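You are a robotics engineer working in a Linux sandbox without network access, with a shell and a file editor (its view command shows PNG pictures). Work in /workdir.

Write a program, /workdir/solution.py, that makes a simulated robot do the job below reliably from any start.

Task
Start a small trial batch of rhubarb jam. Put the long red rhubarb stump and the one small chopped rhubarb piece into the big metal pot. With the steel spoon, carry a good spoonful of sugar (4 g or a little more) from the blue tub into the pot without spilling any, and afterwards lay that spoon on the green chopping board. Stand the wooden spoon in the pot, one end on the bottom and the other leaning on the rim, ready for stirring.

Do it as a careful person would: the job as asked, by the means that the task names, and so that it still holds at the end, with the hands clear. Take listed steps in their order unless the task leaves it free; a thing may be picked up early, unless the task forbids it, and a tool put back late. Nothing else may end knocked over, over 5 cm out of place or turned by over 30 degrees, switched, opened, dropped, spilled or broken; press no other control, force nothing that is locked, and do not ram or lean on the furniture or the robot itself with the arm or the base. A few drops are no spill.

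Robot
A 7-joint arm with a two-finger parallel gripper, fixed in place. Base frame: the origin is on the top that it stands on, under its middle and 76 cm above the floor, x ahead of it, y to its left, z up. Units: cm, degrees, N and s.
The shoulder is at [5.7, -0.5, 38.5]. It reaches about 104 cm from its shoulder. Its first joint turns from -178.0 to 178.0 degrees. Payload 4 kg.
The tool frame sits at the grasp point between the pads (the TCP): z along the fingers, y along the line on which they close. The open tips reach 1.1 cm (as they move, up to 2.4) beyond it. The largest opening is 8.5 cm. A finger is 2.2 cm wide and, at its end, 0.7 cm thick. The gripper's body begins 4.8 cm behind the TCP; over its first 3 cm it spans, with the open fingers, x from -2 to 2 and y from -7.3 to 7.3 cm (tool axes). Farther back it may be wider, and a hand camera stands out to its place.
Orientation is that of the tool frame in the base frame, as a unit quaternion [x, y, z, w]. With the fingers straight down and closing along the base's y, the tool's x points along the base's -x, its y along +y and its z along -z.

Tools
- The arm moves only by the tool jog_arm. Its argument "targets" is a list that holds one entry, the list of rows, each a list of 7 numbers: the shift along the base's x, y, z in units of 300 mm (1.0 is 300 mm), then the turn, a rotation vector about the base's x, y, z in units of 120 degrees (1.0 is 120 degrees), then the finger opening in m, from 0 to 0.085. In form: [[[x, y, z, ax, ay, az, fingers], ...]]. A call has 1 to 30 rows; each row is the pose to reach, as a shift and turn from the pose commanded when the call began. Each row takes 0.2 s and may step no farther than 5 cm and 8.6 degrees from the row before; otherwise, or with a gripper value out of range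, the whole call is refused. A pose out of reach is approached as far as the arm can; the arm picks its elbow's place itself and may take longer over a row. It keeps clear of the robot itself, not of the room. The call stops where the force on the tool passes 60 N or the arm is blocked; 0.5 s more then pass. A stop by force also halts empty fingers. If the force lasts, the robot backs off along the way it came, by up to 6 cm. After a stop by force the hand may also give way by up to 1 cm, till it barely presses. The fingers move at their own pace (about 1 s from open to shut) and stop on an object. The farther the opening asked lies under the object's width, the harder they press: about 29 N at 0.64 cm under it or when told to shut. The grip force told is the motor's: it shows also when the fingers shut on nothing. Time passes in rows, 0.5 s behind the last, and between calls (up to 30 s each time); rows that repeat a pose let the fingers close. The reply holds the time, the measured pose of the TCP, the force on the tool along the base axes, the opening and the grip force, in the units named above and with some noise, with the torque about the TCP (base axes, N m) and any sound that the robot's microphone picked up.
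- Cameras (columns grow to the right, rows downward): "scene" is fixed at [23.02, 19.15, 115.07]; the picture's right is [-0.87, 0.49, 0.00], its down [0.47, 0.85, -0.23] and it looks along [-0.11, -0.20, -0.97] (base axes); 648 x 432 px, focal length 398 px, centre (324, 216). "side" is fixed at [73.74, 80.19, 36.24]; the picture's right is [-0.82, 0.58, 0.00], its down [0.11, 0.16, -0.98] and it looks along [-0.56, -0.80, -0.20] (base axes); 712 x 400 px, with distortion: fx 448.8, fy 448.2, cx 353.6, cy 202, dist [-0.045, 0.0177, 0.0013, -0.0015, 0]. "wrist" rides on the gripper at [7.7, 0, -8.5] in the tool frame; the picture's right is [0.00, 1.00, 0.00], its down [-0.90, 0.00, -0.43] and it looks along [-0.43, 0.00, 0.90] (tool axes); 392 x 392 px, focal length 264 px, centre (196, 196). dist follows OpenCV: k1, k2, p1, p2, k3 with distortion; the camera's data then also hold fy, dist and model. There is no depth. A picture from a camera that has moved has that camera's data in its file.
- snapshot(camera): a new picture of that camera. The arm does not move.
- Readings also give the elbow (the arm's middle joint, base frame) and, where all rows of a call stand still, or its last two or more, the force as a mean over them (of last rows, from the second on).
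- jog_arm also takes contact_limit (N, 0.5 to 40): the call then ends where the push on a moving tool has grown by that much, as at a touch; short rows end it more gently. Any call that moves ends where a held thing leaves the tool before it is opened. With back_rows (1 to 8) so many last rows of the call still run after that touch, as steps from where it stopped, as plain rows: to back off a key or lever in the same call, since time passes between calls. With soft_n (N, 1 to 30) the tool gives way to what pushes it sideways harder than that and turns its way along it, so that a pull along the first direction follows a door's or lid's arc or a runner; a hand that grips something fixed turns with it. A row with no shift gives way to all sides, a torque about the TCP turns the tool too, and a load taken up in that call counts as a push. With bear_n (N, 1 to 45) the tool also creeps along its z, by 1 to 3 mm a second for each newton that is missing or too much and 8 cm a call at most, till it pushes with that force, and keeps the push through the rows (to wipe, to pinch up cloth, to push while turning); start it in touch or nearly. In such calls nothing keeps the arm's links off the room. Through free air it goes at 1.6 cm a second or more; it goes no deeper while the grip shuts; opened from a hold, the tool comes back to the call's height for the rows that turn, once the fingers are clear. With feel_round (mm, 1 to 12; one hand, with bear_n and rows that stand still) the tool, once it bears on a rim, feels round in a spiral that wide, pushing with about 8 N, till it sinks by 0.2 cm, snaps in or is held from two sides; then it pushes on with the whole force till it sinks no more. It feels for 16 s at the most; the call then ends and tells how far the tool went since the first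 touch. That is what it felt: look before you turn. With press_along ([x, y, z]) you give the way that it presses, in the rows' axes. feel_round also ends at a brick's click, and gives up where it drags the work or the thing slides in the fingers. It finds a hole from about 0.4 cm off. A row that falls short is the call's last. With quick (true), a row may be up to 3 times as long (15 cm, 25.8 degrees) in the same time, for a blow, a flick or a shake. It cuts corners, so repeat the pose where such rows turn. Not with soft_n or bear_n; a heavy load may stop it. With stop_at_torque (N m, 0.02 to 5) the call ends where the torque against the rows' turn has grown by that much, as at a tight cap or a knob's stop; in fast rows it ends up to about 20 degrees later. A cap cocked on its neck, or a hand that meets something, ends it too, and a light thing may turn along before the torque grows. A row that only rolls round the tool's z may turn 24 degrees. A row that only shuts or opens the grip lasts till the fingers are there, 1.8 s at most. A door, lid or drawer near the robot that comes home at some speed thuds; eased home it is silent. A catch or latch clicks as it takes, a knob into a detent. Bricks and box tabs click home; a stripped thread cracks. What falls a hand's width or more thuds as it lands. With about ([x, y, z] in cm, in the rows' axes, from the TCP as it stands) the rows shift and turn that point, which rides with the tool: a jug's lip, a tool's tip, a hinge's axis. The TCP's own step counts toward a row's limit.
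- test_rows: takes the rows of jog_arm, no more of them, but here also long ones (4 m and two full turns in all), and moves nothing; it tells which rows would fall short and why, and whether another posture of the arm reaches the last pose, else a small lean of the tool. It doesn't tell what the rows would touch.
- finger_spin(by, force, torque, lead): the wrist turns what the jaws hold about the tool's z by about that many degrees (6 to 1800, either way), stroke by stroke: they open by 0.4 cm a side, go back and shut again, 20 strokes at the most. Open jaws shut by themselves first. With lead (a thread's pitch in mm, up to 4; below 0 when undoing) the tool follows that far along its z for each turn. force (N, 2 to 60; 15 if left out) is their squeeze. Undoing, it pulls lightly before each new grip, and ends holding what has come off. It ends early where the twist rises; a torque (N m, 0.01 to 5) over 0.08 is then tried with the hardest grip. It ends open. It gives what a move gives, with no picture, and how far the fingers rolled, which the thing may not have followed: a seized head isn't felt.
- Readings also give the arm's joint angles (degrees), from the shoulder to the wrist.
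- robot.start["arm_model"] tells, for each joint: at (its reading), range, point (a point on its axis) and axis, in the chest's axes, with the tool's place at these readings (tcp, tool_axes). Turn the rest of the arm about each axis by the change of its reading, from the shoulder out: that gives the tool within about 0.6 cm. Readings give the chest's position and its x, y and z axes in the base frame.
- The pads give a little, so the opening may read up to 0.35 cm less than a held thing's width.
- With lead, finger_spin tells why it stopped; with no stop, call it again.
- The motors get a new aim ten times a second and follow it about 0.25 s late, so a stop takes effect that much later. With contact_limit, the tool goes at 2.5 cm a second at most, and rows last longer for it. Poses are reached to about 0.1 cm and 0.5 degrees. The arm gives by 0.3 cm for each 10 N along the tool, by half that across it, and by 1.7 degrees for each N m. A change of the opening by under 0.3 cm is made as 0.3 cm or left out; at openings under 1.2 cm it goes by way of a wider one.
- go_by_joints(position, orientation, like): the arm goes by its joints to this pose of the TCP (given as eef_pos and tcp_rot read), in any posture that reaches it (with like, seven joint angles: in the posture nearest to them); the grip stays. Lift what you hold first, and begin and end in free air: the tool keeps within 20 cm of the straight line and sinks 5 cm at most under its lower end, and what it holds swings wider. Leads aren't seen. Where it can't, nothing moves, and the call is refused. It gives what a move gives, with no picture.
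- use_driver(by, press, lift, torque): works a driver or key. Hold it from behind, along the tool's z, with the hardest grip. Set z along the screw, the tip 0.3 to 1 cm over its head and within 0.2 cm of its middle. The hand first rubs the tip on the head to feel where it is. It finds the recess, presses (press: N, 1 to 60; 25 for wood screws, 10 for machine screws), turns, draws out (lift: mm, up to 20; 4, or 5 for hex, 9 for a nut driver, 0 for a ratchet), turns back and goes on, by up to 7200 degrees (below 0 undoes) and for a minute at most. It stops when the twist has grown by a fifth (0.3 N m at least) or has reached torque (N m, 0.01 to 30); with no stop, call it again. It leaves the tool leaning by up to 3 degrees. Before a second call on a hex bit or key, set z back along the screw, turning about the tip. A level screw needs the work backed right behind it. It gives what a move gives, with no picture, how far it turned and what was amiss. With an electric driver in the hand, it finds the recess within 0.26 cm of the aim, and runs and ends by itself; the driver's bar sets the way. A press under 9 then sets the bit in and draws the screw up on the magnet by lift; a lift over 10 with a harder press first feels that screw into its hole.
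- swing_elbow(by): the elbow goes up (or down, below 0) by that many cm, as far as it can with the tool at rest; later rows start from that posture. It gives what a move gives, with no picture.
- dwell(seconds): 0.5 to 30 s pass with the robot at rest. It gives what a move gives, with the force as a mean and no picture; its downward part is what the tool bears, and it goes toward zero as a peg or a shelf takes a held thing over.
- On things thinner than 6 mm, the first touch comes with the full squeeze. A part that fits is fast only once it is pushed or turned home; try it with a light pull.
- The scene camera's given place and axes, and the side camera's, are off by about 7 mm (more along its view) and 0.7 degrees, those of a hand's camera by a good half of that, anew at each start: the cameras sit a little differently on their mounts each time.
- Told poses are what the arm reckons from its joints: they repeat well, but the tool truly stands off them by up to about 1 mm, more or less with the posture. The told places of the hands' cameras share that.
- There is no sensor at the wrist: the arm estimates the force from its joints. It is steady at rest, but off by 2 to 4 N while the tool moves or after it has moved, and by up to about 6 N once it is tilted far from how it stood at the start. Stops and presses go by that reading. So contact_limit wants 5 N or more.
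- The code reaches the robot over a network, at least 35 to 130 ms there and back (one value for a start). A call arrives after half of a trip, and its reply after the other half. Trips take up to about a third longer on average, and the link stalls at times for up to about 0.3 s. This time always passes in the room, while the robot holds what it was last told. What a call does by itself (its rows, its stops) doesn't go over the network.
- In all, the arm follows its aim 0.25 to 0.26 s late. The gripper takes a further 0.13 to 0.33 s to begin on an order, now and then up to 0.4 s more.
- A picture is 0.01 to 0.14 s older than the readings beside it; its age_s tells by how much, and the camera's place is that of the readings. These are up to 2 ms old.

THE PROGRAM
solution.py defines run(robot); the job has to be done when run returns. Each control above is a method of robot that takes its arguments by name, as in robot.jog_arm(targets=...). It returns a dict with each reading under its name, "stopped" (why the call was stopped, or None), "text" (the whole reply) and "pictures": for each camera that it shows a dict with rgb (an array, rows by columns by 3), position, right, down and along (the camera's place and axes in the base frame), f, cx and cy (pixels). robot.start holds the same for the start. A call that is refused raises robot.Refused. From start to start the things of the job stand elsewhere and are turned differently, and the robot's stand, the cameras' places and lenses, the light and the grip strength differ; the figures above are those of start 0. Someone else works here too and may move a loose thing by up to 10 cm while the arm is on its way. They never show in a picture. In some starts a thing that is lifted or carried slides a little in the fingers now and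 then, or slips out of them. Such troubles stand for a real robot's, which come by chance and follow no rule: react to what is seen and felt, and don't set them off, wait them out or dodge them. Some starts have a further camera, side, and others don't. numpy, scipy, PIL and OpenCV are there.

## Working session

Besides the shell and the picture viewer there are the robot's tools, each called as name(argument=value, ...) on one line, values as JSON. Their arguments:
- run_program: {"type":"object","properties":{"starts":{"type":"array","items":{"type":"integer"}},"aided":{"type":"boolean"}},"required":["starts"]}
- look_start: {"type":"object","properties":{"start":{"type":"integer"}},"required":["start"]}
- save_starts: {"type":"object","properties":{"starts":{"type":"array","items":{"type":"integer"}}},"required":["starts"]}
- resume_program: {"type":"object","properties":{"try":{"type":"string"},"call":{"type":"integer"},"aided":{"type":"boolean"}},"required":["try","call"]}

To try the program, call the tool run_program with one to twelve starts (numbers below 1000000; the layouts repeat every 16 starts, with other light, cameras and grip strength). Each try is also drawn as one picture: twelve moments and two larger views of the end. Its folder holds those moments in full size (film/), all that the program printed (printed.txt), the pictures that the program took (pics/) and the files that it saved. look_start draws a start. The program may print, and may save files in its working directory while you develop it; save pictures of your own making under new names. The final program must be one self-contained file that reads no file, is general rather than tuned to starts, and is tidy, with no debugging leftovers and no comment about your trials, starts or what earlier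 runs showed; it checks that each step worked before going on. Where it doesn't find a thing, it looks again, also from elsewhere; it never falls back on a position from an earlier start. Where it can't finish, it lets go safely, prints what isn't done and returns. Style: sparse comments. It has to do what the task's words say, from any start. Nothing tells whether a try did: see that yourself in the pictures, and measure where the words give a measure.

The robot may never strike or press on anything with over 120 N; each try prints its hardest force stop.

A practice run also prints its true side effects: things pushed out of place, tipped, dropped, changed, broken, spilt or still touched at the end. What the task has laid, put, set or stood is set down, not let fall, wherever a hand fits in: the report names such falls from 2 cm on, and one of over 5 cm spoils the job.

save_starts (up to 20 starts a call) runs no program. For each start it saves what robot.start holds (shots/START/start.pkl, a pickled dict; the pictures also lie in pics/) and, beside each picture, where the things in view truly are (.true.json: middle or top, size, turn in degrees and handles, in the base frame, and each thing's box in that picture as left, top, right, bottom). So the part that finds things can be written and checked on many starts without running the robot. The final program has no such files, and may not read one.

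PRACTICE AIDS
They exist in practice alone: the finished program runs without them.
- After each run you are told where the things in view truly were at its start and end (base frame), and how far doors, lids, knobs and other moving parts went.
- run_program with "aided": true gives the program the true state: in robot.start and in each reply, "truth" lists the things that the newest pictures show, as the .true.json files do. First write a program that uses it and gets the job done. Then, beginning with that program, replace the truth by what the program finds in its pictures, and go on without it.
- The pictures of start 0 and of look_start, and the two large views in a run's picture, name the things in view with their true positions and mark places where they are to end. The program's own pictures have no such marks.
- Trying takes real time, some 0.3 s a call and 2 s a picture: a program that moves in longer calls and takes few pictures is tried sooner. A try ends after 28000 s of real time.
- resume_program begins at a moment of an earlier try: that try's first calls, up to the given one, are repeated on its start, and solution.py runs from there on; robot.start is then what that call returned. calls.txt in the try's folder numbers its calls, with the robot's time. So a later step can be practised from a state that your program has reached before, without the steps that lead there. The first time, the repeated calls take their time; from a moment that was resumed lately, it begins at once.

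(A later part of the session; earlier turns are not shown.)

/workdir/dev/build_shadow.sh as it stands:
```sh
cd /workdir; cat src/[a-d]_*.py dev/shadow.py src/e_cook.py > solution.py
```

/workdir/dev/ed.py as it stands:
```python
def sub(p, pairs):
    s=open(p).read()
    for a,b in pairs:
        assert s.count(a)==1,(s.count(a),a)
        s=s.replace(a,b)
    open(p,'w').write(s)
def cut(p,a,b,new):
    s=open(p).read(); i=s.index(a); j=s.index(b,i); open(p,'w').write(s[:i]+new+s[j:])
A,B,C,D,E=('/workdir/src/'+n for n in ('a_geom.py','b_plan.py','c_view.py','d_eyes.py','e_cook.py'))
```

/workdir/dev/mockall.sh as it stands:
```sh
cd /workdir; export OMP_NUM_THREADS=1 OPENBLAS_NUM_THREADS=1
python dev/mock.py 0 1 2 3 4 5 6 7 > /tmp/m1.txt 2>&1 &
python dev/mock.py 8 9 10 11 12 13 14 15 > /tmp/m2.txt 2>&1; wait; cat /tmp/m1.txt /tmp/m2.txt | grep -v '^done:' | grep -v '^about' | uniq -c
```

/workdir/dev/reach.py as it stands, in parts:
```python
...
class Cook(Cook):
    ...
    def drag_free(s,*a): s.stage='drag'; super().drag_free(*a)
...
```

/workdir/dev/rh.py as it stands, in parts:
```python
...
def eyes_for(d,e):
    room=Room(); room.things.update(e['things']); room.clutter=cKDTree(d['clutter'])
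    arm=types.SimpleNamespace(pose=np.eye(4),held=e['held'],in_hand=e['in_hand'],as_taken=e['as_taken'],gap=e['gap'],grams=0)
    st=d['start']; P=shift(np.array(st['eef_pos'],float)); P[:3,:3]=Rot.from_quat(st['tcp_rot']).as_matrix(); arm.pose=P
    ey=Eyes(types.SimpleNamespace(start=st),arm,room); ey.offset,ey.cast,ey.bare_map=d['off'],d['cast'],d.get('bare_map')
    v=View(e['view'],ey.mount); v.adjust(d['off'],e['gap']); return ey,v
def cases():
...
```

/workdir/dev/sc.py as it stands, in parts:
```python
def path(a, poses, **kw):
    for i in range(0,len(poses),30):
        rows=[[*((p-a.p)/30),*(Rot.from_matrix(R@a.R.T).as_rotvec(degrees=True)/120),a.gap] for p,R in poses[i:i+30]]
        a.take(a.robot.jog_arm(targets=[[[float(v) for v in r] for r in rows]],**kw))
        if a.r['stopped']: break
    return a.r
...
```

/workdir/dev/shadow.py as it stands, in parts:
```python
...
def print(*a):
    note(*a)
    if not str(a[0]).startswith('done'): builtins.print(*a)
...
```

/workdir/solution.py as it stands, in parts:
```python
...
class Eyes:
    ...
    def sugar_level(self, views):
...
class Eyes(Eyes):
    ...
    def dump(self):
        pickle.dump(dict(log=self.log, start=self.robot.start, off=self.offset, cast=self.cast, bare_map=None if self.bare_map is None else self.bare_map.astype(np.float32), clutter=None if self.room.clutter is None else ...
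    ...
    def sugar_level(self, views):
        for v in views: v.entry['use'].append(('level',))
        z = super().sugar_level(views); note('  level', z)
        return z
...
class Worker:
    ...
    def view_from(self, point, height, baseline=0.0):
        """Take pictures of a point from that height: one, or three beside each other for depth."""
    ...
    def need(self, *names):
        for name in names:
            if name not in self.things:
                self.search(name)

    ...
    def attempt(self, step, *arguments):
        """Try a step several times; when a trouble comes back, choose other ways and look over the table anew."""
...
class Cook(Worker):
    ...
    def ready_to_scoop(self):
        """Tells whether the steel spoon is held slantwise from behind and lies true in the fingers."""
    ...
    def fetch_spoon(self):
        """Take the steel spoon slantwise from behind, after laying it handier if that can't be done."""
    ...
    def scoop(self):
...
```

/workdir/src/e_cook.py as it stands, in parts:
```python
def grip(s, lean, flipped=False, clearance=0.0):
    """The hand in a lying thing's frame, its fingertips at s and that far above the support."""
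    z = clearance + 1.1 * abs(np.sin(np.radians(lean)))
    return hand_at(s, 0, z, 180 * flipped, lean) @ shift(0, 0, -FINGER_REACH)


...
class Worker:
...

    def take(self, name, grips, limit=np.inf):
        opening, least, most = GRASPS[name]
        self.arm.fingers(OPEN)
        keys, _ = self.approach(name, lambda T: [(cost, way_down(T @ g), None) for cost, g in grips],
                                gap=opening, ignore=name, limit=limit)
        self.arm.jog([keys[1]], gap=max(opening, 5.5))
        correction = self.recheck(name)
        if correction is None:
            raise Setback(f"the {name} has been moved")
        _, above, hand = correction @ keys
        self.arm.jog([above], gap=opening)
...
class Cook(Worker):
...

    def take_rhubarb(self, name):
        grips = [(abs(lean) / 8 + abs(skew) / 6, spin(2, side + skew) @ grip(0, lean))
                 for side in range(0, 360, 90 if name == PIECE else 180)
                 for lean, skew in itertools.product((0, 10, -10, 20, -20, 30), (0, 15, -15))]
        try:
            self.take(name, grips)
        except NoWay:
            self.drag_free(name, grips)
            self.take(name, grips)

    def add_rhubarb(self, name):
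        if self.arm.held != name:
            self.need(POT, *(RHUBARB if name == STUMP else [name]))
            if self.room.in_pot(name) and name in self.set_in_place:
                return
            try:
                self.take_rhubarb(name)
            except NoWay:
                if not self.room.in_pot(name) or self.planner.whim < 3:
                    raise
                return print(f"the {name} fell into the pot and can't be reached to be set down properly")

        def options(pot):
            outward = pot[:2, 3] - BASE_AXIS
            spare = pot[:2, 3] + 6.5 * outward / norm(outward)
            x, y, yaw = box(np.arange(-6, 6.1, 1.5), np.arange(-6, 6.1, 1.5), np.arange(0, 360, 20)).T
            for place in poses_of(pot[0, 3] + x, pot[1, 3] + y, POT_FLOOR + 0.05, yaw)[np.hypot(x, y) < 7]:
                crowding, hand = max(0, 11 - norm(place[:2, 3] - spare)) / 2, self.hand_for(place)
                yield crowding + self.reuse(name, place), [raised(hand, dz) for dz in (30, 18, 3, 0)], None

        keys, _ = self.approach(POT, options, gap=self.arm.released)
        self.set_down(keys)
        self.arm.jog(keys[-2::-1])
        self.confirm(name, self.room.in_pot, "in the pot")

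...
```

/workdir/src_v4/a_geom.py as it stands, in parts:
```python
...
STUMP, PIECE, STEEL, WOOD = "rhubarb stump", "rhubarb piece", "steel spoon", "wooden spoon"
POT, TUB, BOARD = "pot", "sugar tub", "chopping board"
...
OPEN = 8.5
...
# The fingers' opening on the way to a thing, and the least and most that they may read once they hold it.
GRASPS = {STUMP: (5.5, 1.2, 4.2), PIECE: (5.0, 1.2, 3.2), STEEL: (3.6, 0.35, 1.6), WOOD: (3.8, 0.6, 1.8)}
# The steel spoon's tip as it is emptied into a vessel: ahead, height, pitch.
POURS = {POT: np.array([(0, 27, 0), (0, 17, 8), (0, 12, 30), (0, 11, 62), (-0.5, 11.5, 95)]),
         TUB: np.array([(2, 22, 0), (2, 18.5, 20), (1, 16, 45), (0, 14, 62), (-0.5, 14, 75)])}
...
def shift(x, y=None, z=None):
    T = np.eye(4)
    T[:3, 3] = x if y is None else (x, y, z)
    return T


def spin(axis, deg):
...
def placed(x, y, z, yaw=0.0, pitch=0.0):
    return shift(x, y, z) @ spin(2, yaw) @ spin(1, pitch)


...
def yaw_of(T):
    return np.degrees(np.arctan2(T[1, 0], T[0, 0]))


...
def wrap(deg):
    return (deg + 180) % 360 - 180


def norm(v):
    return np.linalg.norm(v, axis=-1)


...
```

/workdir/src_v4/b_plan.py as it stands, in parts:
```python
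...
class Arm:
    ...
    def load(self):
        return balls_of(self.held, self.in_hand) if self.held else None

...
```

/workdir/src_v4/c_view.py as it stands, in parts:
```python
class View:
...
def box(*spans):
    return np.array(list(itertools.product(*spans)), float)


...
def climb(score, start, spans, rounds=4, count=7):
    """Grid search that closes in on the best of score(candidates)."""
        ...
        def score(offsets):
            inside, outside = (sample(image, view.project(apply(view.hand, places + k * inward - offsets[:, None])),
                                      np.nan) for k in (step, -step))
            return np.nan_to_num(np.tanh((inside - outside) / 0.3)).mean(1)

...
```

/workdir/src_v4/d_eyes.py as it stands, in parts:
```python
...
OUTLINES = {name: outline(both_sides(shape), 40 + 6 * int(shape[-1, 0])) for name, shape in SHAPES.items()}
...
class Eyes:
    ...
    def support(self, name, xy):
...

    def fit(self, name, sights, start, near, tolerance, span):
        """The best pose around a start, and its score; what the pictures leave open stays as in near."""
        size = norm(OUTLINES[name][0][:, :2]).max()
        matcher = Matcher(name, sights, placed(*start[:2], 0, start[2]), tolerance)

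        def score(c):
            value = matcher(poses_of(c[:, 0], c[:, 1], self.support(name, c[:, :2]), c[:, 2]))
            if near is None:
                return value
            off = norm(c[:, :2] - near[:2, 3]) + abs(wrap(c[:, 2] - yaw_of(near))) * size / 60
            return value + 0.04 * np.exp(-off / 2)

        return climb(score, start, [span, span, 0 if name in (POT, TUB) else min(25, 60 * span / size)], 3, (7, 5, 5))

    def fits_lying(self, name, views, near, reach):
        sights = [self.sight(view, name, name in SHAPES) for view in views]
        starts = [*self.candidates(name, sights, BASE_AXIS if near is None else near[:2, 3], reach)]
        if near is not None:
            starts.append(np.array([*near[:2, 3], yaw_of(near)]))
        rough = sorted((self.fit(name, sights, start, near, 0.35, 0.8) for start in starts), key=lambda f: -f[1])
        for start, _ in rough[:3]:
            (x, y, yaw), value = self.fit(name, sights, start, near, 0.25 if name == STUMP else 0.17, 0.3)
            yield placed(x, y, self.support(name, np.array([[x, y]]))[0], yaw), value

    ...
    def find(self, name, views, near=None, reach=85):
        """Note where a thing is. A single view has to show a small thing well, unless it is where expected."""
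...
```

```bash
cd /workdir && python - <<'E'
import json,glob
f=sorted(glob.glob('shots/0/pics/*true.json'))[0]
t=json.load(open(f)); t=t['things'] if isinstance(t,dict) else t
for x in t:
    if 'stump' in x['name'] or 'piece' in x['name']: print(x)
E
cat dev/reach.py; cat dev/inject.py; cat dev/build_inject.sh; python dev/crops.py 2>&1 | tail -3; cat dev/crops.py
```

```text
{'name': 'rhubarb stump', 'centre': [40.0, 18.3, 1.7], 'size': [7.8, 3.2, 1.7], 'yaw': -76.0, 'tilt': 0, 'foot_top_z': [0.8, 2.5], 'box': [257, 324, 281, 350]}
{'name': 'rhubarb piece', 'centre': [32.2, 24.3, 1.6], 'size': [2.1, 2.0, 1.6], 'yaw': -55.0, 'tilt': 0, 'foot_top_z': [0.8, 2.4], 'box': [301, 337, 311, 347]}
exec(open('/workdir/dev/mock.py').read().rsplit("if __name__",1)[0])
class Stop(Exception): pass
class Cook(Cook):
    def recheck(s,name): raise Stop
    def drag_free(s,*a): s.stage='drag'; super().drag_free(*a)
if __name__=='__main__':
  name={'s':STUMP,'p':PIECE}[sys.argv[1]]; rng=np.random.default_rng(0)
  for zone in ('in','out'):
    rows=[]; t=time.time()
    for n in (0,10,4):
        r=Mock(n); c=Cook(r); c.things.update({k:r.world[k] for k in (POT,TUB,BOARD,WOOD,STEEL)}); c.eyes.map_table(None); pot=c.things[POT]
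        toward=np.degrees(np.arctan2(*(c.things[BOARD]-pot)[1::-1,3])); cnt=0
        while cnt<16:
            rad=np.sqrt(rng.uniform(5**2,11**2)) if zone=='in' else rng.uniform(12,20); a=toward+(rng.uniform(-180,180) if zone=='in' else rng.uniform(-30,25))
            T=placed(*(pot[:2,3]+rad*heading(a)),.5*(zone=='in'),rng.uniform(0,360)); b=balls_of(name,T)
            if (c.room.to_all(b[:,:3],name)-b[:,3]).min()<-.1: continue
            c.things[name]=T; cnt+=1; res='fail'
            for whim in (0,2):
                c.planner.whim=whim; c.stage='take'
                try: c.take_rhubarb(name)
                except Stop: res=c.stage+str(whim); break
                except NoWay: pass
            rows.append((res,(round(float(rad),1),round(a%360),round(float(wrap(2*(yaw_of(T)-a))/2)),n)))
    import collections; print(name,zone,collections.Counter(r[0] for r in rows),sorted(r[1] for r in rows if r[0]=='fail'),round((time.time()-t)/48,1),'s')


import os, re
class Dropper:
    """Opens the fingers for a moment after a chosen time of carrying."""
    def __init__(s, robot):
        s.robot = robot; s.arm = None; s.carried = {}; s.clock = 0
        seed = int(abs(np.asarray(robot.start['pictures']['wrist']['rgb'], float).sum())) % 100000
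        rng = np.random.default_rng(seed)
        s.plan = {n: list(rng.uniform(a, b, c).round(1)) for n, (a, b, c) in DROPS.items()}
        note('drop plan', s.plan)
    def __getattr__(s, n): return getattr(s.robot, n)
    def due(s, span):
        h = s.arm.held if s.arm else None
        if not h or not s.plan.get(h) or s.arm.grams: return None
        t = s.carried.get(h, 0); s.carried[h] = t + span
        if t + span < s.plan[h][0]: return None
        s.carried[h] = 0
        return max(0, s.plan[h].pop(0) - t) / span
    def jog_arm(s, targets, **k):
        rows = [list(r) for r in targets[0]]; share = None if k else s.due(0.2 * len(rows) + 0.5)
        if share is None: return s.robot.jog_arm(targets=targets, **k)
        i = min(int(share * len(rows)), len(rows) - 1); rows = rows[:26]; i = min(i, 25); rows += [list(rows[-1]) for _ in range(4)]; rows = rows[:i + 3]
        for r in rows[i:i + 4]: r[6] = (s.arm.gap + 1.0) / 100
        note('DROP', s.arm.held, 'in jog at', (s.arm.pose[:3, 3] + 30 * np.array(rows[min(i + 2, len(rows) - 1)][:3])).round(1))
        s.robot.jog_arm(targets=[rows]); return s.robot.jog_arm(targets=[[[0] * 7] * 3])
    def go_by_joints(s, position, orientation, like):
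        share = s.due(1.5 + abs(like - s.arm.q).max() / 30)
        if share is None: return s.robot.go_by_joints(position=position, orientation=orientation, like=like)
        q = s.arm.q + share * (like - s.arm.q); T = s.arm.kin.forward(q)[2][0]
        s.robot.go_by_joints(position=T[:3, 3].tolist(), like=q.tolist(), orientation=Rot.from_matrix(T[:3, :3]).as_quat().tolist())
        note('DROP', s.arm.held, 'in travel at', T[:3, 3].round(1))
        v = s.arm.kin.forward(like)[2][0][:3, 3] - T[:3, 3]; v = v / max(norm(v), 1e-6) * 2 / 30
        s.robot.jog_arm(targets=[[[*(v * k).tolist(), 0, 0, 0, (s.arm.gap + 1.0) / 100] for k in (1, 2, 3)]])
        return s.robot.jog_arm(targets=[[[0] * 7] * 3])
class Cook(Cook):
    def __init__(self, robot):
        d = Dropper(robot); super().__init__(d); d.arm = self.arm
    def drag_free(self, name, grips):
        note('DRAG', name, (np.linalg.inv(self.things[POT]) @ self.things[name])[:3, 3]); super().drag_free(name, grips); note('  dragged to', (np.linalg.inv(self.things[POT]) @ self.things[name])[:3, 3])
    def search(self, name):
        self.lost_count = getattr(self, 'lost_count', 0)
        if self.lost_count >= 2: raise Setback('given up')
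        try: super().search(name)
        except Setback:
            self.lost_count += 1; raise
    def attempt(self, step, *a):
        self.lost_count = 0
        if step.__name__ in SKIP: return True
        if not super().attempt(step, *a):
            print('FAILED', step.__name__, a); super().attempt(self.let_go)
        return True
cd /workdir; cat src/[a-d]_*.py dev/shadow.py src/e_cook.py dev/inject.py > solution.py; echo "DROPS = $1" >> solution.py; echo "SKIP = '$2'" >> solution.py; python -c "import solution"
    ims=[]; name=sys.argv[1]; half=float(sys.argv[2])
                 ~~~~~~~~^^^
IndexError: list index out of range
# crops.py name half_cm run:k,k
exec(open('dev/t22.py').read().rsplit('if __name__',1)[0])
ims=[]; name=sys.argv[1]; half=float(sys.argv[2])
for a in sys.argv[3:]:
    run,ks=a.split(':'); d=load_run(run,np.zeros(3))
    for k in map(int,ks.split(',')):
        v=d['views'][k]; v.adjust(d.get('off'),v.e['gap']); t=[t for t in v.e['truth'] if t['name']==name]
        if not t: continue
        p=np.array(t[0]['centre']); u=v.project(p); r=half*v.focal[0]/norm(p-v.eye)
        g=np.linspace(-r,r,200); im=sample(v.rgb,np.stack(np.meshgrid(u[0]+g,u[1]+g),-1)).clip(0,255).astype(np.uint8).copy()
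        cv2.putText(im,f'{run[9:]}#{k}',(2,14),0,.5,(255,255,0)); ims.append(im)
save('pick',ims,6)
```

```bash
cd /workdir && cat dev/rh.py; python - <<'E'
exec(open('dev/ed.py').read())
sub(D,[('''    def fit(self, name, sights, start, near, tolerance, span):
        """The best pose around a start, and its score; what the pictures leave open stays as in near."""
        size = norm(OUTLINES[name][0][:, :2]).max()
''','''    def fit(self, name, sights, start, side, near, tolerance, span):
        """The best pose around a start, with its side (-1: upside down) and its score. What the pictures
        leave open stays as in near."""
        size, mirror = norm(OUTLINES[name][0][:, :2]).max(), np.diag([1, side, 1, 1])
'''),
('''self.support(name, c[:, :2]), c[:, 2]))
''','''self.support(name, c[:, :2]), c[:, 2]) @ mirror)
'''),
('''        return climb(score, start, [span, span, 0 if name in (POT, TUB) else min(25, 60 * span / size)], 3, (7, 5, 5))
''','''        turn = 0 if name in (POT, TUB) else min(25, 60 * span / size)
        return *climb(score, start, [span, span, turn], 3, (7, 5, 5)), side
'''),
('''        rough = sorted((self.fit(name, sights, start, near, 0.35, 0.8) for start in starts), key=lambda f: -f[1])
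        for start, _ in rough[:3]:
            (x, y, yaw), value = self.fit(name, sights, start, near, 0.25 if name == STUMP else 0.17, 0.3)
''','''        ways = ((0, 1), (0, -1), (180, -1)) if name == STUMP and name in self.room.lost else ((0, 1),)
        rough = [self.fit(name, sights, start + (0, 0, turn), side, near, 0.35, 0.8)
                 for start in starts for turn, side in ways]
        for start, _, side in sorted(rough, key=lambda fit: -fit[1])[:3]:
            (x, y, yaw), value, _ = self.fit(name, sights, start, side, near, 0.25 if name == STUMP else 0.17, 0.3)
'''),
('with its side (-1: upside down) and its score. What the pictures\n        leave open','its score and its side (-1: upside down). What the pictures\n        leave open'),
])
E
```

```text
# rhubarb finds replayed from logs
exec(open('/workdir/dev/lib.py').read())
import types
def eyes_for(d,e):
    room=Room(); room.things.update(e['things']); room.clutter=cKDTree(d['clutter'])
    arm=types.SimpleNamespace(pose=np.eye(4),held=e['held'],in_hand=e['in_hand'],as_taken=e['as_taken'],gap=e['gap'],grams=0)
    st=d['start']; P=shift(np.array(st['eef_pos'],float)); P[:3,:3]=Rot.from_quat(st['tcp_rot']).as_matrix(); arm.pose=P
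    ey=Eyes(types.SimpleNamespace(start=st),arm,room); ey.offset,ey.cast,ey.bare_map=d['off'],d['cast'],d.get('bare_map')
    v=View(e['view'],ey.mount); v.adjust(d['off'],e['gap']); return ey,v
def cases():
    if os.path.exists('/tmp/rh.pkl'): return pickle.load(open('/tmp/rh.pkl','rb'))
    out=[]
    for f in sorted(glob.glob('/workdir/runs/02[2-9]*/log.pkl')):
        d=pickle.load(open(f,'rb')); log=d.pop('log'); d['start']={k:d['start'][k] for k in ('eef_pos','tcp_rot')}|{'pictures':{'wrist':d['start']['pictures']['wrist']}}; seen={}
        for k,e in enumerate(log):
            for u in e['use']:
                if u[0]=='find' and u[1] in RHUBARB and u[2] is not None and u[3]<14:
                    t=[t for t in e['truth'] if t['name']==TRUE[u[1]]]
                    if not t or norm(np.array(t[0]['centre'][:2])-u[2][:2,3])>4: continue
                    key=(u[1],tuple(np.round(t[0]['centre'])))
                    seen[key]=seen.get(key,0)+1
                    if seen[key]<=3: out.append((f.split('/')[-2],k,d,e,u,t[0]))
                    break
    pickle.dump(out,open('/tmp/rh.pkl','wb')); return out
def evaluate(C):
    R=[]
    for run,k,d,e,u,t in C:
        ey,v=eyes_for(d,e); ey.find(u[1],[v],placed(*u[2][:2,3]+[.3,-.3],0,yaw_of(u[2])+5),5); T,val=ey.hunch
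        G=placed(*t['centre'],t['yaw']); 
        if u[1]==STUMP: G=G@shift(0,.35*np.cos(np.radians(t['tilt'])),0)
        E=np.linalg.inv(G)@T; p=90 if u[1]==PIECE else 180
        ob=np.degrees(np.arctan2(norm(v.eye[:2]-G[:2,3]),v.eye[2]-G[2,3]))
        R.append((u[1]==PIECE,t['tilt'],ob,val,E[0,3],E[1,3],(yaw_of(E)+p/2)%p-p/2))
    return np.array(R)
def report(R,tag=''):
    for nm,m in (('stump',(R[:,0]==0)&(R[:,1]<40)),('stump inv',(R[:,0]==0)&(R[:,1]>130)),('stump side',(R[:,0]==0)&(R[:,1]>=40)&(R[:,1]<=130)),('piece',(R[:,0]==1)&(R[:,2]<25)),('piece obl',(R[:,0]==1)&(R[:,2]>=25))):
        r=R[m]; e=norm(r[:,4:6])
        if len(r): print(f'{tag:10}{nm:11} n{len(r):3} score p10 {np.percentile(r[:,3],10):.2f} med {np.median(r[:,3]):.2f} | err med {np.median(e):.2f} p90 {np.percentile(e,90):.2f} max {e.max():.2f} mean {r[:,4:6].mean(0).round(2)} | yaw p90 {np.percentile(abs(r[:,6]),90):.0f}')
if __name__=='__main__':
    C=cases(); report(evaluate(C))
```

```bash
cd /workdir && cat dev/lib.py | head -20; cat > dev/t53.py <<'E'
exec(open('/workdir/dev/rh.py').read().rsplit("if __name__",1)[0])
if os.path.exists('/tmp/rh.pkl'): os.remove('/tmp/rh.pkl')
C=[c for c in cases() if c[4][1]==STUMP]
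rows=[]
for run,k,d,e,u,t in C:
    r=[t['tilt']]
    for lost in (0,1):
        ey,v=eyes_for(d,e)
        if lost: ey.room.lost[STUMP]=u[2]
        ey.find(STUMP,[v],placed(*u[2][:2,3]+[.3,-.3],0,yaw_of(u[2])+5),5); T,val=ey.hunch
        p=np.linalg.inv(T)@[*t['centre'],1]
        r+=[val,p[0],p[1],wrap(2*(yaw_of(T)-t['yaw']))/2]
    rows.append(r)
R=np.array(rows); np.set_printoptions(precision=2,suppress=True,linewidth=200)
for nm,m in (('normal',R[:,0]<40),('inv',R[:,0]>130),('side',(R[:,0]>=40)&(R[:,0]<=130))):
    if m.any(): print(nm,m.sum(),'mean',R[m].mean(0),'\n   sd',R[m].std(0))
print(R[R[:,0]>40])
E
time python dev/t53.py
```

```text
import pickle,time,glob,sys,os,json
from PIL import Image
for _f in sorted(glob.glob('/workdir/src/[a-z]_*.py')): exec(compile(open(_f).read(),_f,'exec'))
np.set_printoptions(precision=2,suppress=True,linewidth=200)
def save(name,ims,cols=None,scale=1):
    if not isinstance(ims,list): ims=[ims]
    ims=[np.clip(i,0,255).astype(np.uint8) for i in ims]
    ims=[np.dstack([i]*3) if i.ndim==2 else i for i in ims]
    if scale!=1: ims=[cv2.resize(i,None,fx=scale,fy=scale,interpolation=cv2.INTER_CUBIC if scale>1 else cv2.INTER_AREA) for i in ims]
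    cols=cols or len(ims); h=max(i.shape[0] for i in ims)+2; w=max(i.shape[1] for i in ims)+2
    M=np.zeros((-(-len(ims)//cols)*h,cols*w,3),np.uint8)
    for k,i in enumerate(ims): M[k//cols*h:k//cols*h+i.shape[0],k%cols*w:k%cols*w+i.shape[1]]=i
    Image.fromarray(M).save('/workdir/pics/'+name+'.png')
def pose_of(st):
    T=shift(np.array(st['eef_pos'],float)); T[:3,:3]=Rot.from_quat(st['tcp_rot']).as_matrix(); return T
def draw(v,pts,col=(0,255,0),im=None,k=1,r=0):
    if im is None: im=cv2.resize(v.rgb,None,fx=k,fy=k,interpolation=cv2.INTER_CUBIC)
    for u,w in (v.project(pts).reshape(-1,2)+.5)*k-.5: cv2.circle(im,(int(round(u)),int(round(w))),r,col,-1)
    return im
_src=open('/workdir/dev/truth_eyes.py').read(); exec(_src[:_src.index('class Eyes')])
normal 113 mean [ 0.    0.71  0.18 -0.45 -0.62  0.71  0.18 -0.45 -0.62] 
   sd [0.   0.06 0.2  0.18 1.35 0.06 0.2  0.18 1.35]
inv 66 mean [160.65   0.55  -0.27  -0.41  -1.33   0.59   0.04   0.24   0.4 ] 
   sd [5.2  0.08 0.24 0.2  3.93 0.1  0.26 0.32 2.31]
side 3 mean [94.    0.43  0.01 -0.11 -2.77  0.46  0.09 -0.05  3.87] 
   sd [0.   0.   0.04 0.23 4.57 0.01 0.04 0.07 1.45]
[[154.     0.49  -0.3   -0.25  -1.72   0.54   0.02   0.13   2.2 ]
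 [154.     0.58  -0.2   -0.23  -0.2    0.63   0.19   0.11   3.18]
 [154.     0.48  -0.32  -0.25  -1.28   0.52   0.06   0.12   3.05]
 [154.     0.43  -0.37  -0.53  -2.3    0.47   0.21   0.45   1.79]
 [154.     0.6   -0.06  -0.41  -0.97   0.65   0.15   0.32   2.28]
 [161.     0.69  -0.81  -0.64  -0.1    0.77   0.49   0.49   1.94]
 [154.     0.51  -0.11   0.13   7.64   0.59  -0.2   -0.1    1.83]
 [154.     0.46  -0.21  -0.62  -4.58   0.52  -0.26  -0.19   0.89]
 [154.     0.57  -0.14   0.08   6.93   0.65  -0.24  -0.07   0.64]
 [154.     0.52  -0.05  -0.6   -2.19   0.58  -0.12   0.61   0.63]
 [161.     0.54  -0.31  -0.64  -3.08   0.6    0.2    0.58   0.78]
 [161.     0.55  -0.73  -0.46  -1.79   0.61   0.2    0.5    0.08]
 [154.     0.59  -0.37  -0.69  -1.8    0.65   0.18   0.68   1.47]
 [154.     0.65  -0.34  -0.38  -1.03   0.71   0.11   0.31   0.83]
 [154.     0.42  -0.36  -0.24  -4.61   0.48   0.18   0.22   1.83]
 [154.     0.58  -0.26  -0.32  -2.38   0.66   0.03   0.26   0.69]
 [168.     0.51  -0.19  -0.78   5.81   0.56  -0.14   0.76   2.64]
 [168.     0.55   0.16  -0.43   7.03   0.62  -0.41   0.43   1.89]
 [168.     0.56   0.15  -0.61  -2.1    0.63  -0.44   0.39   1.22]
 [161.     0.65   0.32  -0.41  -0.81   0.75  -0.57   0.36   1.31]
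 [161.     0.53  -0.56  -0.4   -4.12   0.56   0.45   0.29  -2.65]
 [161.     0.5   -0.61  -0.35  -9.13   0.53   0.41   0.32  -3.57]
 [168.     0.61  -0.51  -0.58  -6.14   0.61  -0.51  -0.58  -6.14]
 [168.     0.54  -0.69  -0.64  -6.7    0.57   0.57   0.51  -0.53]
 [154.     0.47  -0.54  -0.21  -5.45   0.48   0.47   0.17  -0.7 ]
 [154.     0.45  -0.66  -0.3   -6.28   0.47   0.28   0.26  -0.93]
 [161.     0.47   0.02  -0.37  -5.11   0.48   0.13   0.39  -0.53]
 [161.     0.44  -0.03  -0.36  -4.93   0.46   0.29   0.42  -1.4 ]
 [161.     0.51   0.    -0.45  -4.02   0.51   0.    -0.45  -4.02]
 [161.     0.58  -0.01  -0.49  -3.9    0.58  -0.01  -0.49  -3.9 ]
 [161.     0.53  -0.07  -0.48  -1.63   0.53  -0.07  -0.48  -1.63]
 [158.     0.49  -0.1   -0.35  -1.62   0.49  -0.1   -0.35  -1.62]
 [158.     0.49   0.06  -0.24  -2.72   0.49   0.06  -0.24  -2.72]
 [158.     0.48   0.06  -0.19  -4.38   0.48   0.06  -0.19  -4.38]
 [154.     0.69  -0.14  -0.29  -0.2    0.78  -0.07   0.18   2.93]
 [154.     0.68  -0.19  -0.31  -0.47   0.75   0.     0.28   1.94]
 [161.     0.65  -0.14  -0.37  -1.51   0.73  -0.17   0.23   1.55]
 [161.     0.55  -0.34  -0.4   -0.79   0.55   0.12   0.15   3.07]
 [161.     0.52  -0.39  -0.45  -1.5    0.56   0.17   0.25   3.14]
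 [161.     0.55  -0.35  -0.44  -0.65   0.57   0.12   0.26   3.2 ]
 [168.     0.49   0.1   -0.19   6.03   0.6   -0.32   0.18   2.62]
 [168.     0.51  -0.23  -0.04   5.97   0.63   0.01   0.04   2.41]
 [168.     0.49  -0.22  -0.08   5.64   0.61   0.01   0.11   2.97]
 [161.     0.53  -0.01  -0.65  -2.61   0.56  -0.17   0.48   3.02]
 [161.     0.46  -0.19  -0.64  -1.18   0.47   0.16   0.5    1.97]
 [161.     0.45  -0.03  -0.36  -3.39   0.49  -0.12   0.38   0.92]
 [ 94.     0.43   0.07  -0.27   0.45   0.45   0.1   -0.15   5.9 ]
 [ 94.     0.43  -0.02   0.22  -9.22   0.46   0.04   0.03   3.1 ]
 [ 94.     0.42  -0.03  -0.28   0.48   0.46   0.14  -0.04   2.61]
 [161.     0.69  -0.21  -0.53  -1.36   0.77  -0.06   0.36   3.06]
 [161.     0.7   -0.52  -0.52  -3.91   0.74   0.25   0.47  -2.68]
 [154.     0.74  -0.64  -0.27   0.32   0.74  -0.64  -0.27   0.32]
 [168.     0.61  -0.61  -0.56  -6.29   0.69   0.25   0.6   -3.02]
 [168.     0.63  -0.42  -0.42  -0.72   0.68   0.21   0.25   1.73]
 [161.     0.44  -0.2   -0.18   5.29   0.45  -0.04   0.36   0.53]
 [161.     0.59  -0.13  -0.66  -0.64   0.68  -0.06   0.56   1.7 ]
 [154.     0.46  -0.49  -0.56  -5.36   0.46  -0.49  -0.56  -5.36]
 [168.     0.4   -0.22  -0.25   5.16   0.44  -0.06   0.31   3.45]
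 [168.     0.53  -0.09  -0.32   5.6    0.59  -0.18   0.47   2.53]
 [168.     0.45  -0.17  -0.23   5.18   0.5   -0.03   0.4    1.06]
 [168.     0.59  -0.23  -0.62  -2.33   0.68   0.03   0.49   1.35]
 [161.     0.75  -0.58  -0.08   0.54   0.86   0.21   0.01   1.05]
 [161.     0.62  -0.59  -0.12   2.06   0.64   0.39   0.28   0.77]
 [161.     0.6   -0.63  -0.51  -1.65   0.72   0.29   0.35   0.81]
 [161.     0.56  -0.36  -0.56  -1.98   0.56   0.24   0.53  -0.8 ]
 [168.     0.46  -0.4   -0.78  -6.85   0.51   0.18   0.48  -1.34]
 [168.     0.47  -0.4   -0.77  -6.66   0.48   0.22   0.55  -0.79]
 [168.     0.53  -0.5   -0.76  -7.22   0.53   0.26   0.58  -2.32]
 [161.     0.71  -0.45  -0.66  -2.66   0.71   0.14   0.61  -1.94]]
real	1m9.386s
user	1m6.345s
sys	0m1.596s
```

```bash
cd /workdir && python - <<'E'
exec(open('dev/ed.py').read())
sub(A,[('''WOOD: (3.8, 0.6, 1.8)}
''','''WOOD: (3.8, 0.6, 1.8)}
BY_THE_ENDS = (OPEN, 5.5, 8.2)
''')])
sub(E,[('''    def take(self, name, grips, limit=np.inf):
        opening, least, most = GRASPS[name]
''','''    def take(self, name, grips, limit=np.inf, grasp=None):
        opening, least, most = grasp or GRASPS[name]
'''),
('''np.arange(-6, 6.1, 1.5), np.arange(-6, 6.1, 1.5), np.arange(0, 360, 20)).T''','''np.arange(-7.5, 8, 1.5), np.arange(-7.5, 8, 1.5), np.arange(0, 360, 20)).T'''),
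('[np.hypot(x, y) < 7]','[np.hypot(x, y) < 8.2]'),
])
cut(E,'    def take_rhubarb(self, name):','    def add_rhubarb(','''    def take_rhubarb(self, name):
        """Take it by its sides; if it is hemmed in, take the stump by its ends or draw the thing free first."""
        sides, spots = ((0, 90, 180, 270), [0]) if name == PIECE else ((0, 180), (0, -2, 2))
        grips = [(abs(lean) / 8 + abs(skew) / 6 + 3 * abs(s), shift(s, 0, 0) @ spin(2, side + skew) @ grip(0, lean))
                 for side, s, lean, skew in box(sides, spots, (0, 10, -10, 20, -20, 30), (0, 15, -15))]
        with contextlib.suppress(NoWay):
            return self.take(name, grips)
        if name == STUMP:
            ends = [(abs(lean) / 8 + 3 * abs(s), shift(s, 0, 0) @ spin(2, side) @ grip(0, lean, 0, -0.6))
                    for side, s, lean in box((90, 270), (0, -0.3, 0.3), (0, 10, -10, 20, -20, 30))]
            with contextlib.suppress(NoWay):
                return self.take(name, ends, grasp=BY_THE_ENDS)
        self.drag_free(name, grips)
        self.take(name, grips)

''')
E
sed -i 's/^    def drag_free(s,\*a).*/&\n    def take(s,*a,**k):\n        if k.get("grasp"): s.stage="ends"\n        super().take(*a,**k)/' dev/reach.py; python dev/reach.py s & python dev/reach.py p; wait
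```

```text
rhubarb piece in Counter({'take0': 20, 'take2': 9, 'drag2': 9, 'fail': 5, 'drag0': 5}) [(9.0, 16, 46, 10), (9.2, 46, -47, 0), (9.3, 5, 9, 0), (10.1, 241, 35, 10), (10.1, 351, 28, 0)] 0.5 s
rhubarb piece out Counter({'take0': 33, 'drag0': 12, 'drag2': 3}) [] 0.3 s
rhubarb stump in Counter({'take0': 18, 'drag0': 12, 'ends0': 8, 'ends2': 5, 'drag2': 4, 'fail': 1}) [(8.9, 1, 86, 10)] 0.6 s
rhubarb stump out Counter({'take0': 22, 'ends0': 15, 'drag0': 11}) [] 0.3 s
```

```bash
cd /workdir && sed -i "s/if r\[0\]=='fail'),round/if r[0][:4] in ('fail','drag') and zone=='in'),round/" dev/reach.py && python dev/reach.py s; sh dev/mockall.sh 2>&1 | tail -20
```

```text
rhubarb stump in Counter({'take0': 18, 'drag0': 12, 'ends0': 8, 'ends2': 5, 'drag2': 4, 'fail': 1}) [(5.7, 87, -60, 4), (5.8, 360, -64, 4), (6.0, 55, -55, 10), (6.3, 211, 40, 4), (6.3, 258, 62, 0), (6.5, 209, -44, 4), (6.6, 247, 64, 0), (7.3, 60, -50, 0), (7.4, 5, -55, 10), (7.5, 195, 66, 10), (7.7, 58, -44, 10), (8.1, 173, 83, 0), (8.2, 252, -72, 0), (8.5, 228, -72, 0), (8.5, 322, 69, 4), (8.9, 1, 86, 10), (8.9, 3, 74, 4)] 0.5 s
rhubarb stump out Counter({'take0': 22, 'ends0': 15, 'drag0': 11}) [] 0.3 s
      1 == start 6 [13.7 27.6] -90
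      1 calls 127 sim s 339 cpu 7.6 worst clearance (1.5, 55) slack (7, 0, [113.0, -32.0, 70.0, 68.0, 42.0, 110.0, 155.0])
      1 == start 7 [-4.9 36.8] -160
      1 calls 126 sim s 333 cpu 9.0 worst clearance (1.5, 53) slack (10, 120, [-64.0, 47.0, -63.0, 88.0, 3.0, 107.0, 130.0])
      1 == start 8 [ 1.6 35.3] 106
      1 calls 127 sim s 338 cpu 7.6 worst clearance (1.5, 53) slack (10, 121, [-64.0, 47.0, -63.0, 88.0, 3.0, 107.0, 130.0])
      1 == start 9 [ 1.9 38.2] -11
      1 calls 126 sim s 339 cpu 7.1 worst clearance (1.5, 53) slack (10, 120, [-64.0, 47.0, -63.0, 88.0, 3.0, 107.0, 130.0])
      1 == start 10 [ 6.2 27.3] 128
      1 calls 126 sim s 322 cpu 7.0 worst clearance (1.5, 53) slack (8, 91, [-51.0, 16.0, -2.0, 143.0, 46.0, 26.0, 52.0])
      1 == start 11 [ 5.3 28.3] -37
      1 calls 128 sim s 340 cpu 7.8 worst clearance (1.5, 53) slack (10, 122, [-64.0, 47.0, -63.0, 88.0, 3.0, 107.0, 130.0])
      1 == start 12 [ 9.1 33.7] 163
      1 calls 108 sim s 295 cpu 4.4 worst clearance (1.5, 53) slack (9, 74, [-55.0, 17.0, -3.0, 143.0, 42.0, 24.0, 58.0])
      1 == start 13 [ 7.7 35.7] -128
      1 calls 124 sim s 328 cpu 7.5 worst clearance (1.5, 53) slack (9, 90, [-55.0, 17.0, -3.0, 143.0, 42.0, 24.0, 58.0])
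      1 == start 14 [ 5.  39.7] 176
      1 calls 126 sim s 340 cpu 7.5 worst clearance (1.5, 53) slack (10, 120, [-64.0, 47.0, -63.0, 88.0, 3.0, 107.0, 130.0])
      1 == start 15 [ 4.  31.1] -33
      1 calls 128 sim s 345 cpu 7.8 worst clearance (1.1, 122) slack (14, 25, [26.0, -23.0, 4.0, 86.0, 26.0, 103.0, -54.0])
```

```bash
cd /workdir && python - <<'E'
exec(open('dev/ed.py').read())
sub(E,[('((0, 180), (0, -2, 2))','((0, 180), (0, -2.5, 2.5))'),
('''        grips = [(abs(lean) / 8 + abs(skew) / 6 + 3 * abs(s), shift(s, 0, 0) @ spin(2, side + skew) @ grip(0, lean))
                 for side, s, lean, skew in box(sides, spots, (0, 10, -10, 20, -20, 30), (0, 15, -15))]
''','''        grips = [(abs(lean) / 8 + abs(skew) / 6 + 2 * abs(s), shift(s, 0, 0) @ spin(2, side + skew) @ grip(0, lean))
                 for side, s, lean, skew in box(sides, spots, (0, 10, -10, 20, -20, 30), (0, 15, -15, 28, -28))]
''')])
E
python dev/reach.py s & python dev/reach.py p; wait
```

```text
rhubarb stump in Counter({'take0': 24, 'drag0': 11, 'ends0': 7, 'ends2': 2, 'drag2': 2, 'fail': 1, 'take2': 1}) [(6.0, 55, -55, 10), (6.3, 258, 62, 0), (6.6, 247, 64, 0), (7.4, 5, -55, 10), (7.5, 195, 66, 10), (7.7, 58, -44, 10), (7.7, 60, 81, 4), (7.9, 71, 87, 4), (8.1, 173, 83, 0), (8.2, 252, -72, 0), (8.5, 228, -72, 0), (8.5, 322, 69, 4), (8.9, 1, 86, 10), (8.9, 3, 74, 4)] 0.6 s
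rhubarb stump out Counter({'take0': 30, 'ends0': 9, 'drag0': 9}) [] 0.4 s
rhubarb piece in Counter({'take0': 24, 'take2': 11, 'drag2': 8, 'fail': 4, 'drag0': 1}) [(8.1, 131, 47, 10), (9.0, 16, 46, 10), (9.2, 46, -47, 0), (9.3, 5, 9, 0), (9.4, 97, -24, 4), (9.5, 48, 0, 0), (9.5, 255, -15, 4), (9.7, 97, 14, 0), (9.9, 93, 62, 10), (10.1, 200, 84, 4), (10.1, 241, 35, 10), (10.1, 351, 28, 0), (10.4, 261, 83, 10)] 0.6 s
rhubarb piece out Counter({'take0': 35, 'drag0': 10, 'drag2': 3}) [] 0.3 s
```

```bash
cd /workdir && cat > dev/scoop_only.py <<'E'


def run(robot):
    global EXIT_PITCH, LEAST_SUGAR, MOST_SUGAR
    seed = int(abs(np.asarray(robot.start['pictures']['wrist']['rgb'], float).sum())) % 100000
    EXIT_PITCH, LEAST_SUGAR, MOST_SUGAR = int(np.random.default_rng(seed).integers(44, 52)), 0.01, 99
    print('pitch', EXIT_PITCH)
    c = Cook(robot)
    def one():
        c.need(POT, TUB)
        if c.sugar_level is None:
            c.sugar_level = c.eyes.sugar_level(c.view_from(c.things[TUB][:3, 3] + [0, 0, 10], 24, 2.5))
        for _ in range(3):
            if c.ready_to_scoop(): break
            c.fetch_spoon()
        c.scoop()
    c.attempt(c.survey); c.attempt(one); c.eyes.dump()
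E
sh dev/build_shadow.sh; cat dev/scoop_only.py >> solution.py; python -c "import solution"
```

```text
(no output)
```

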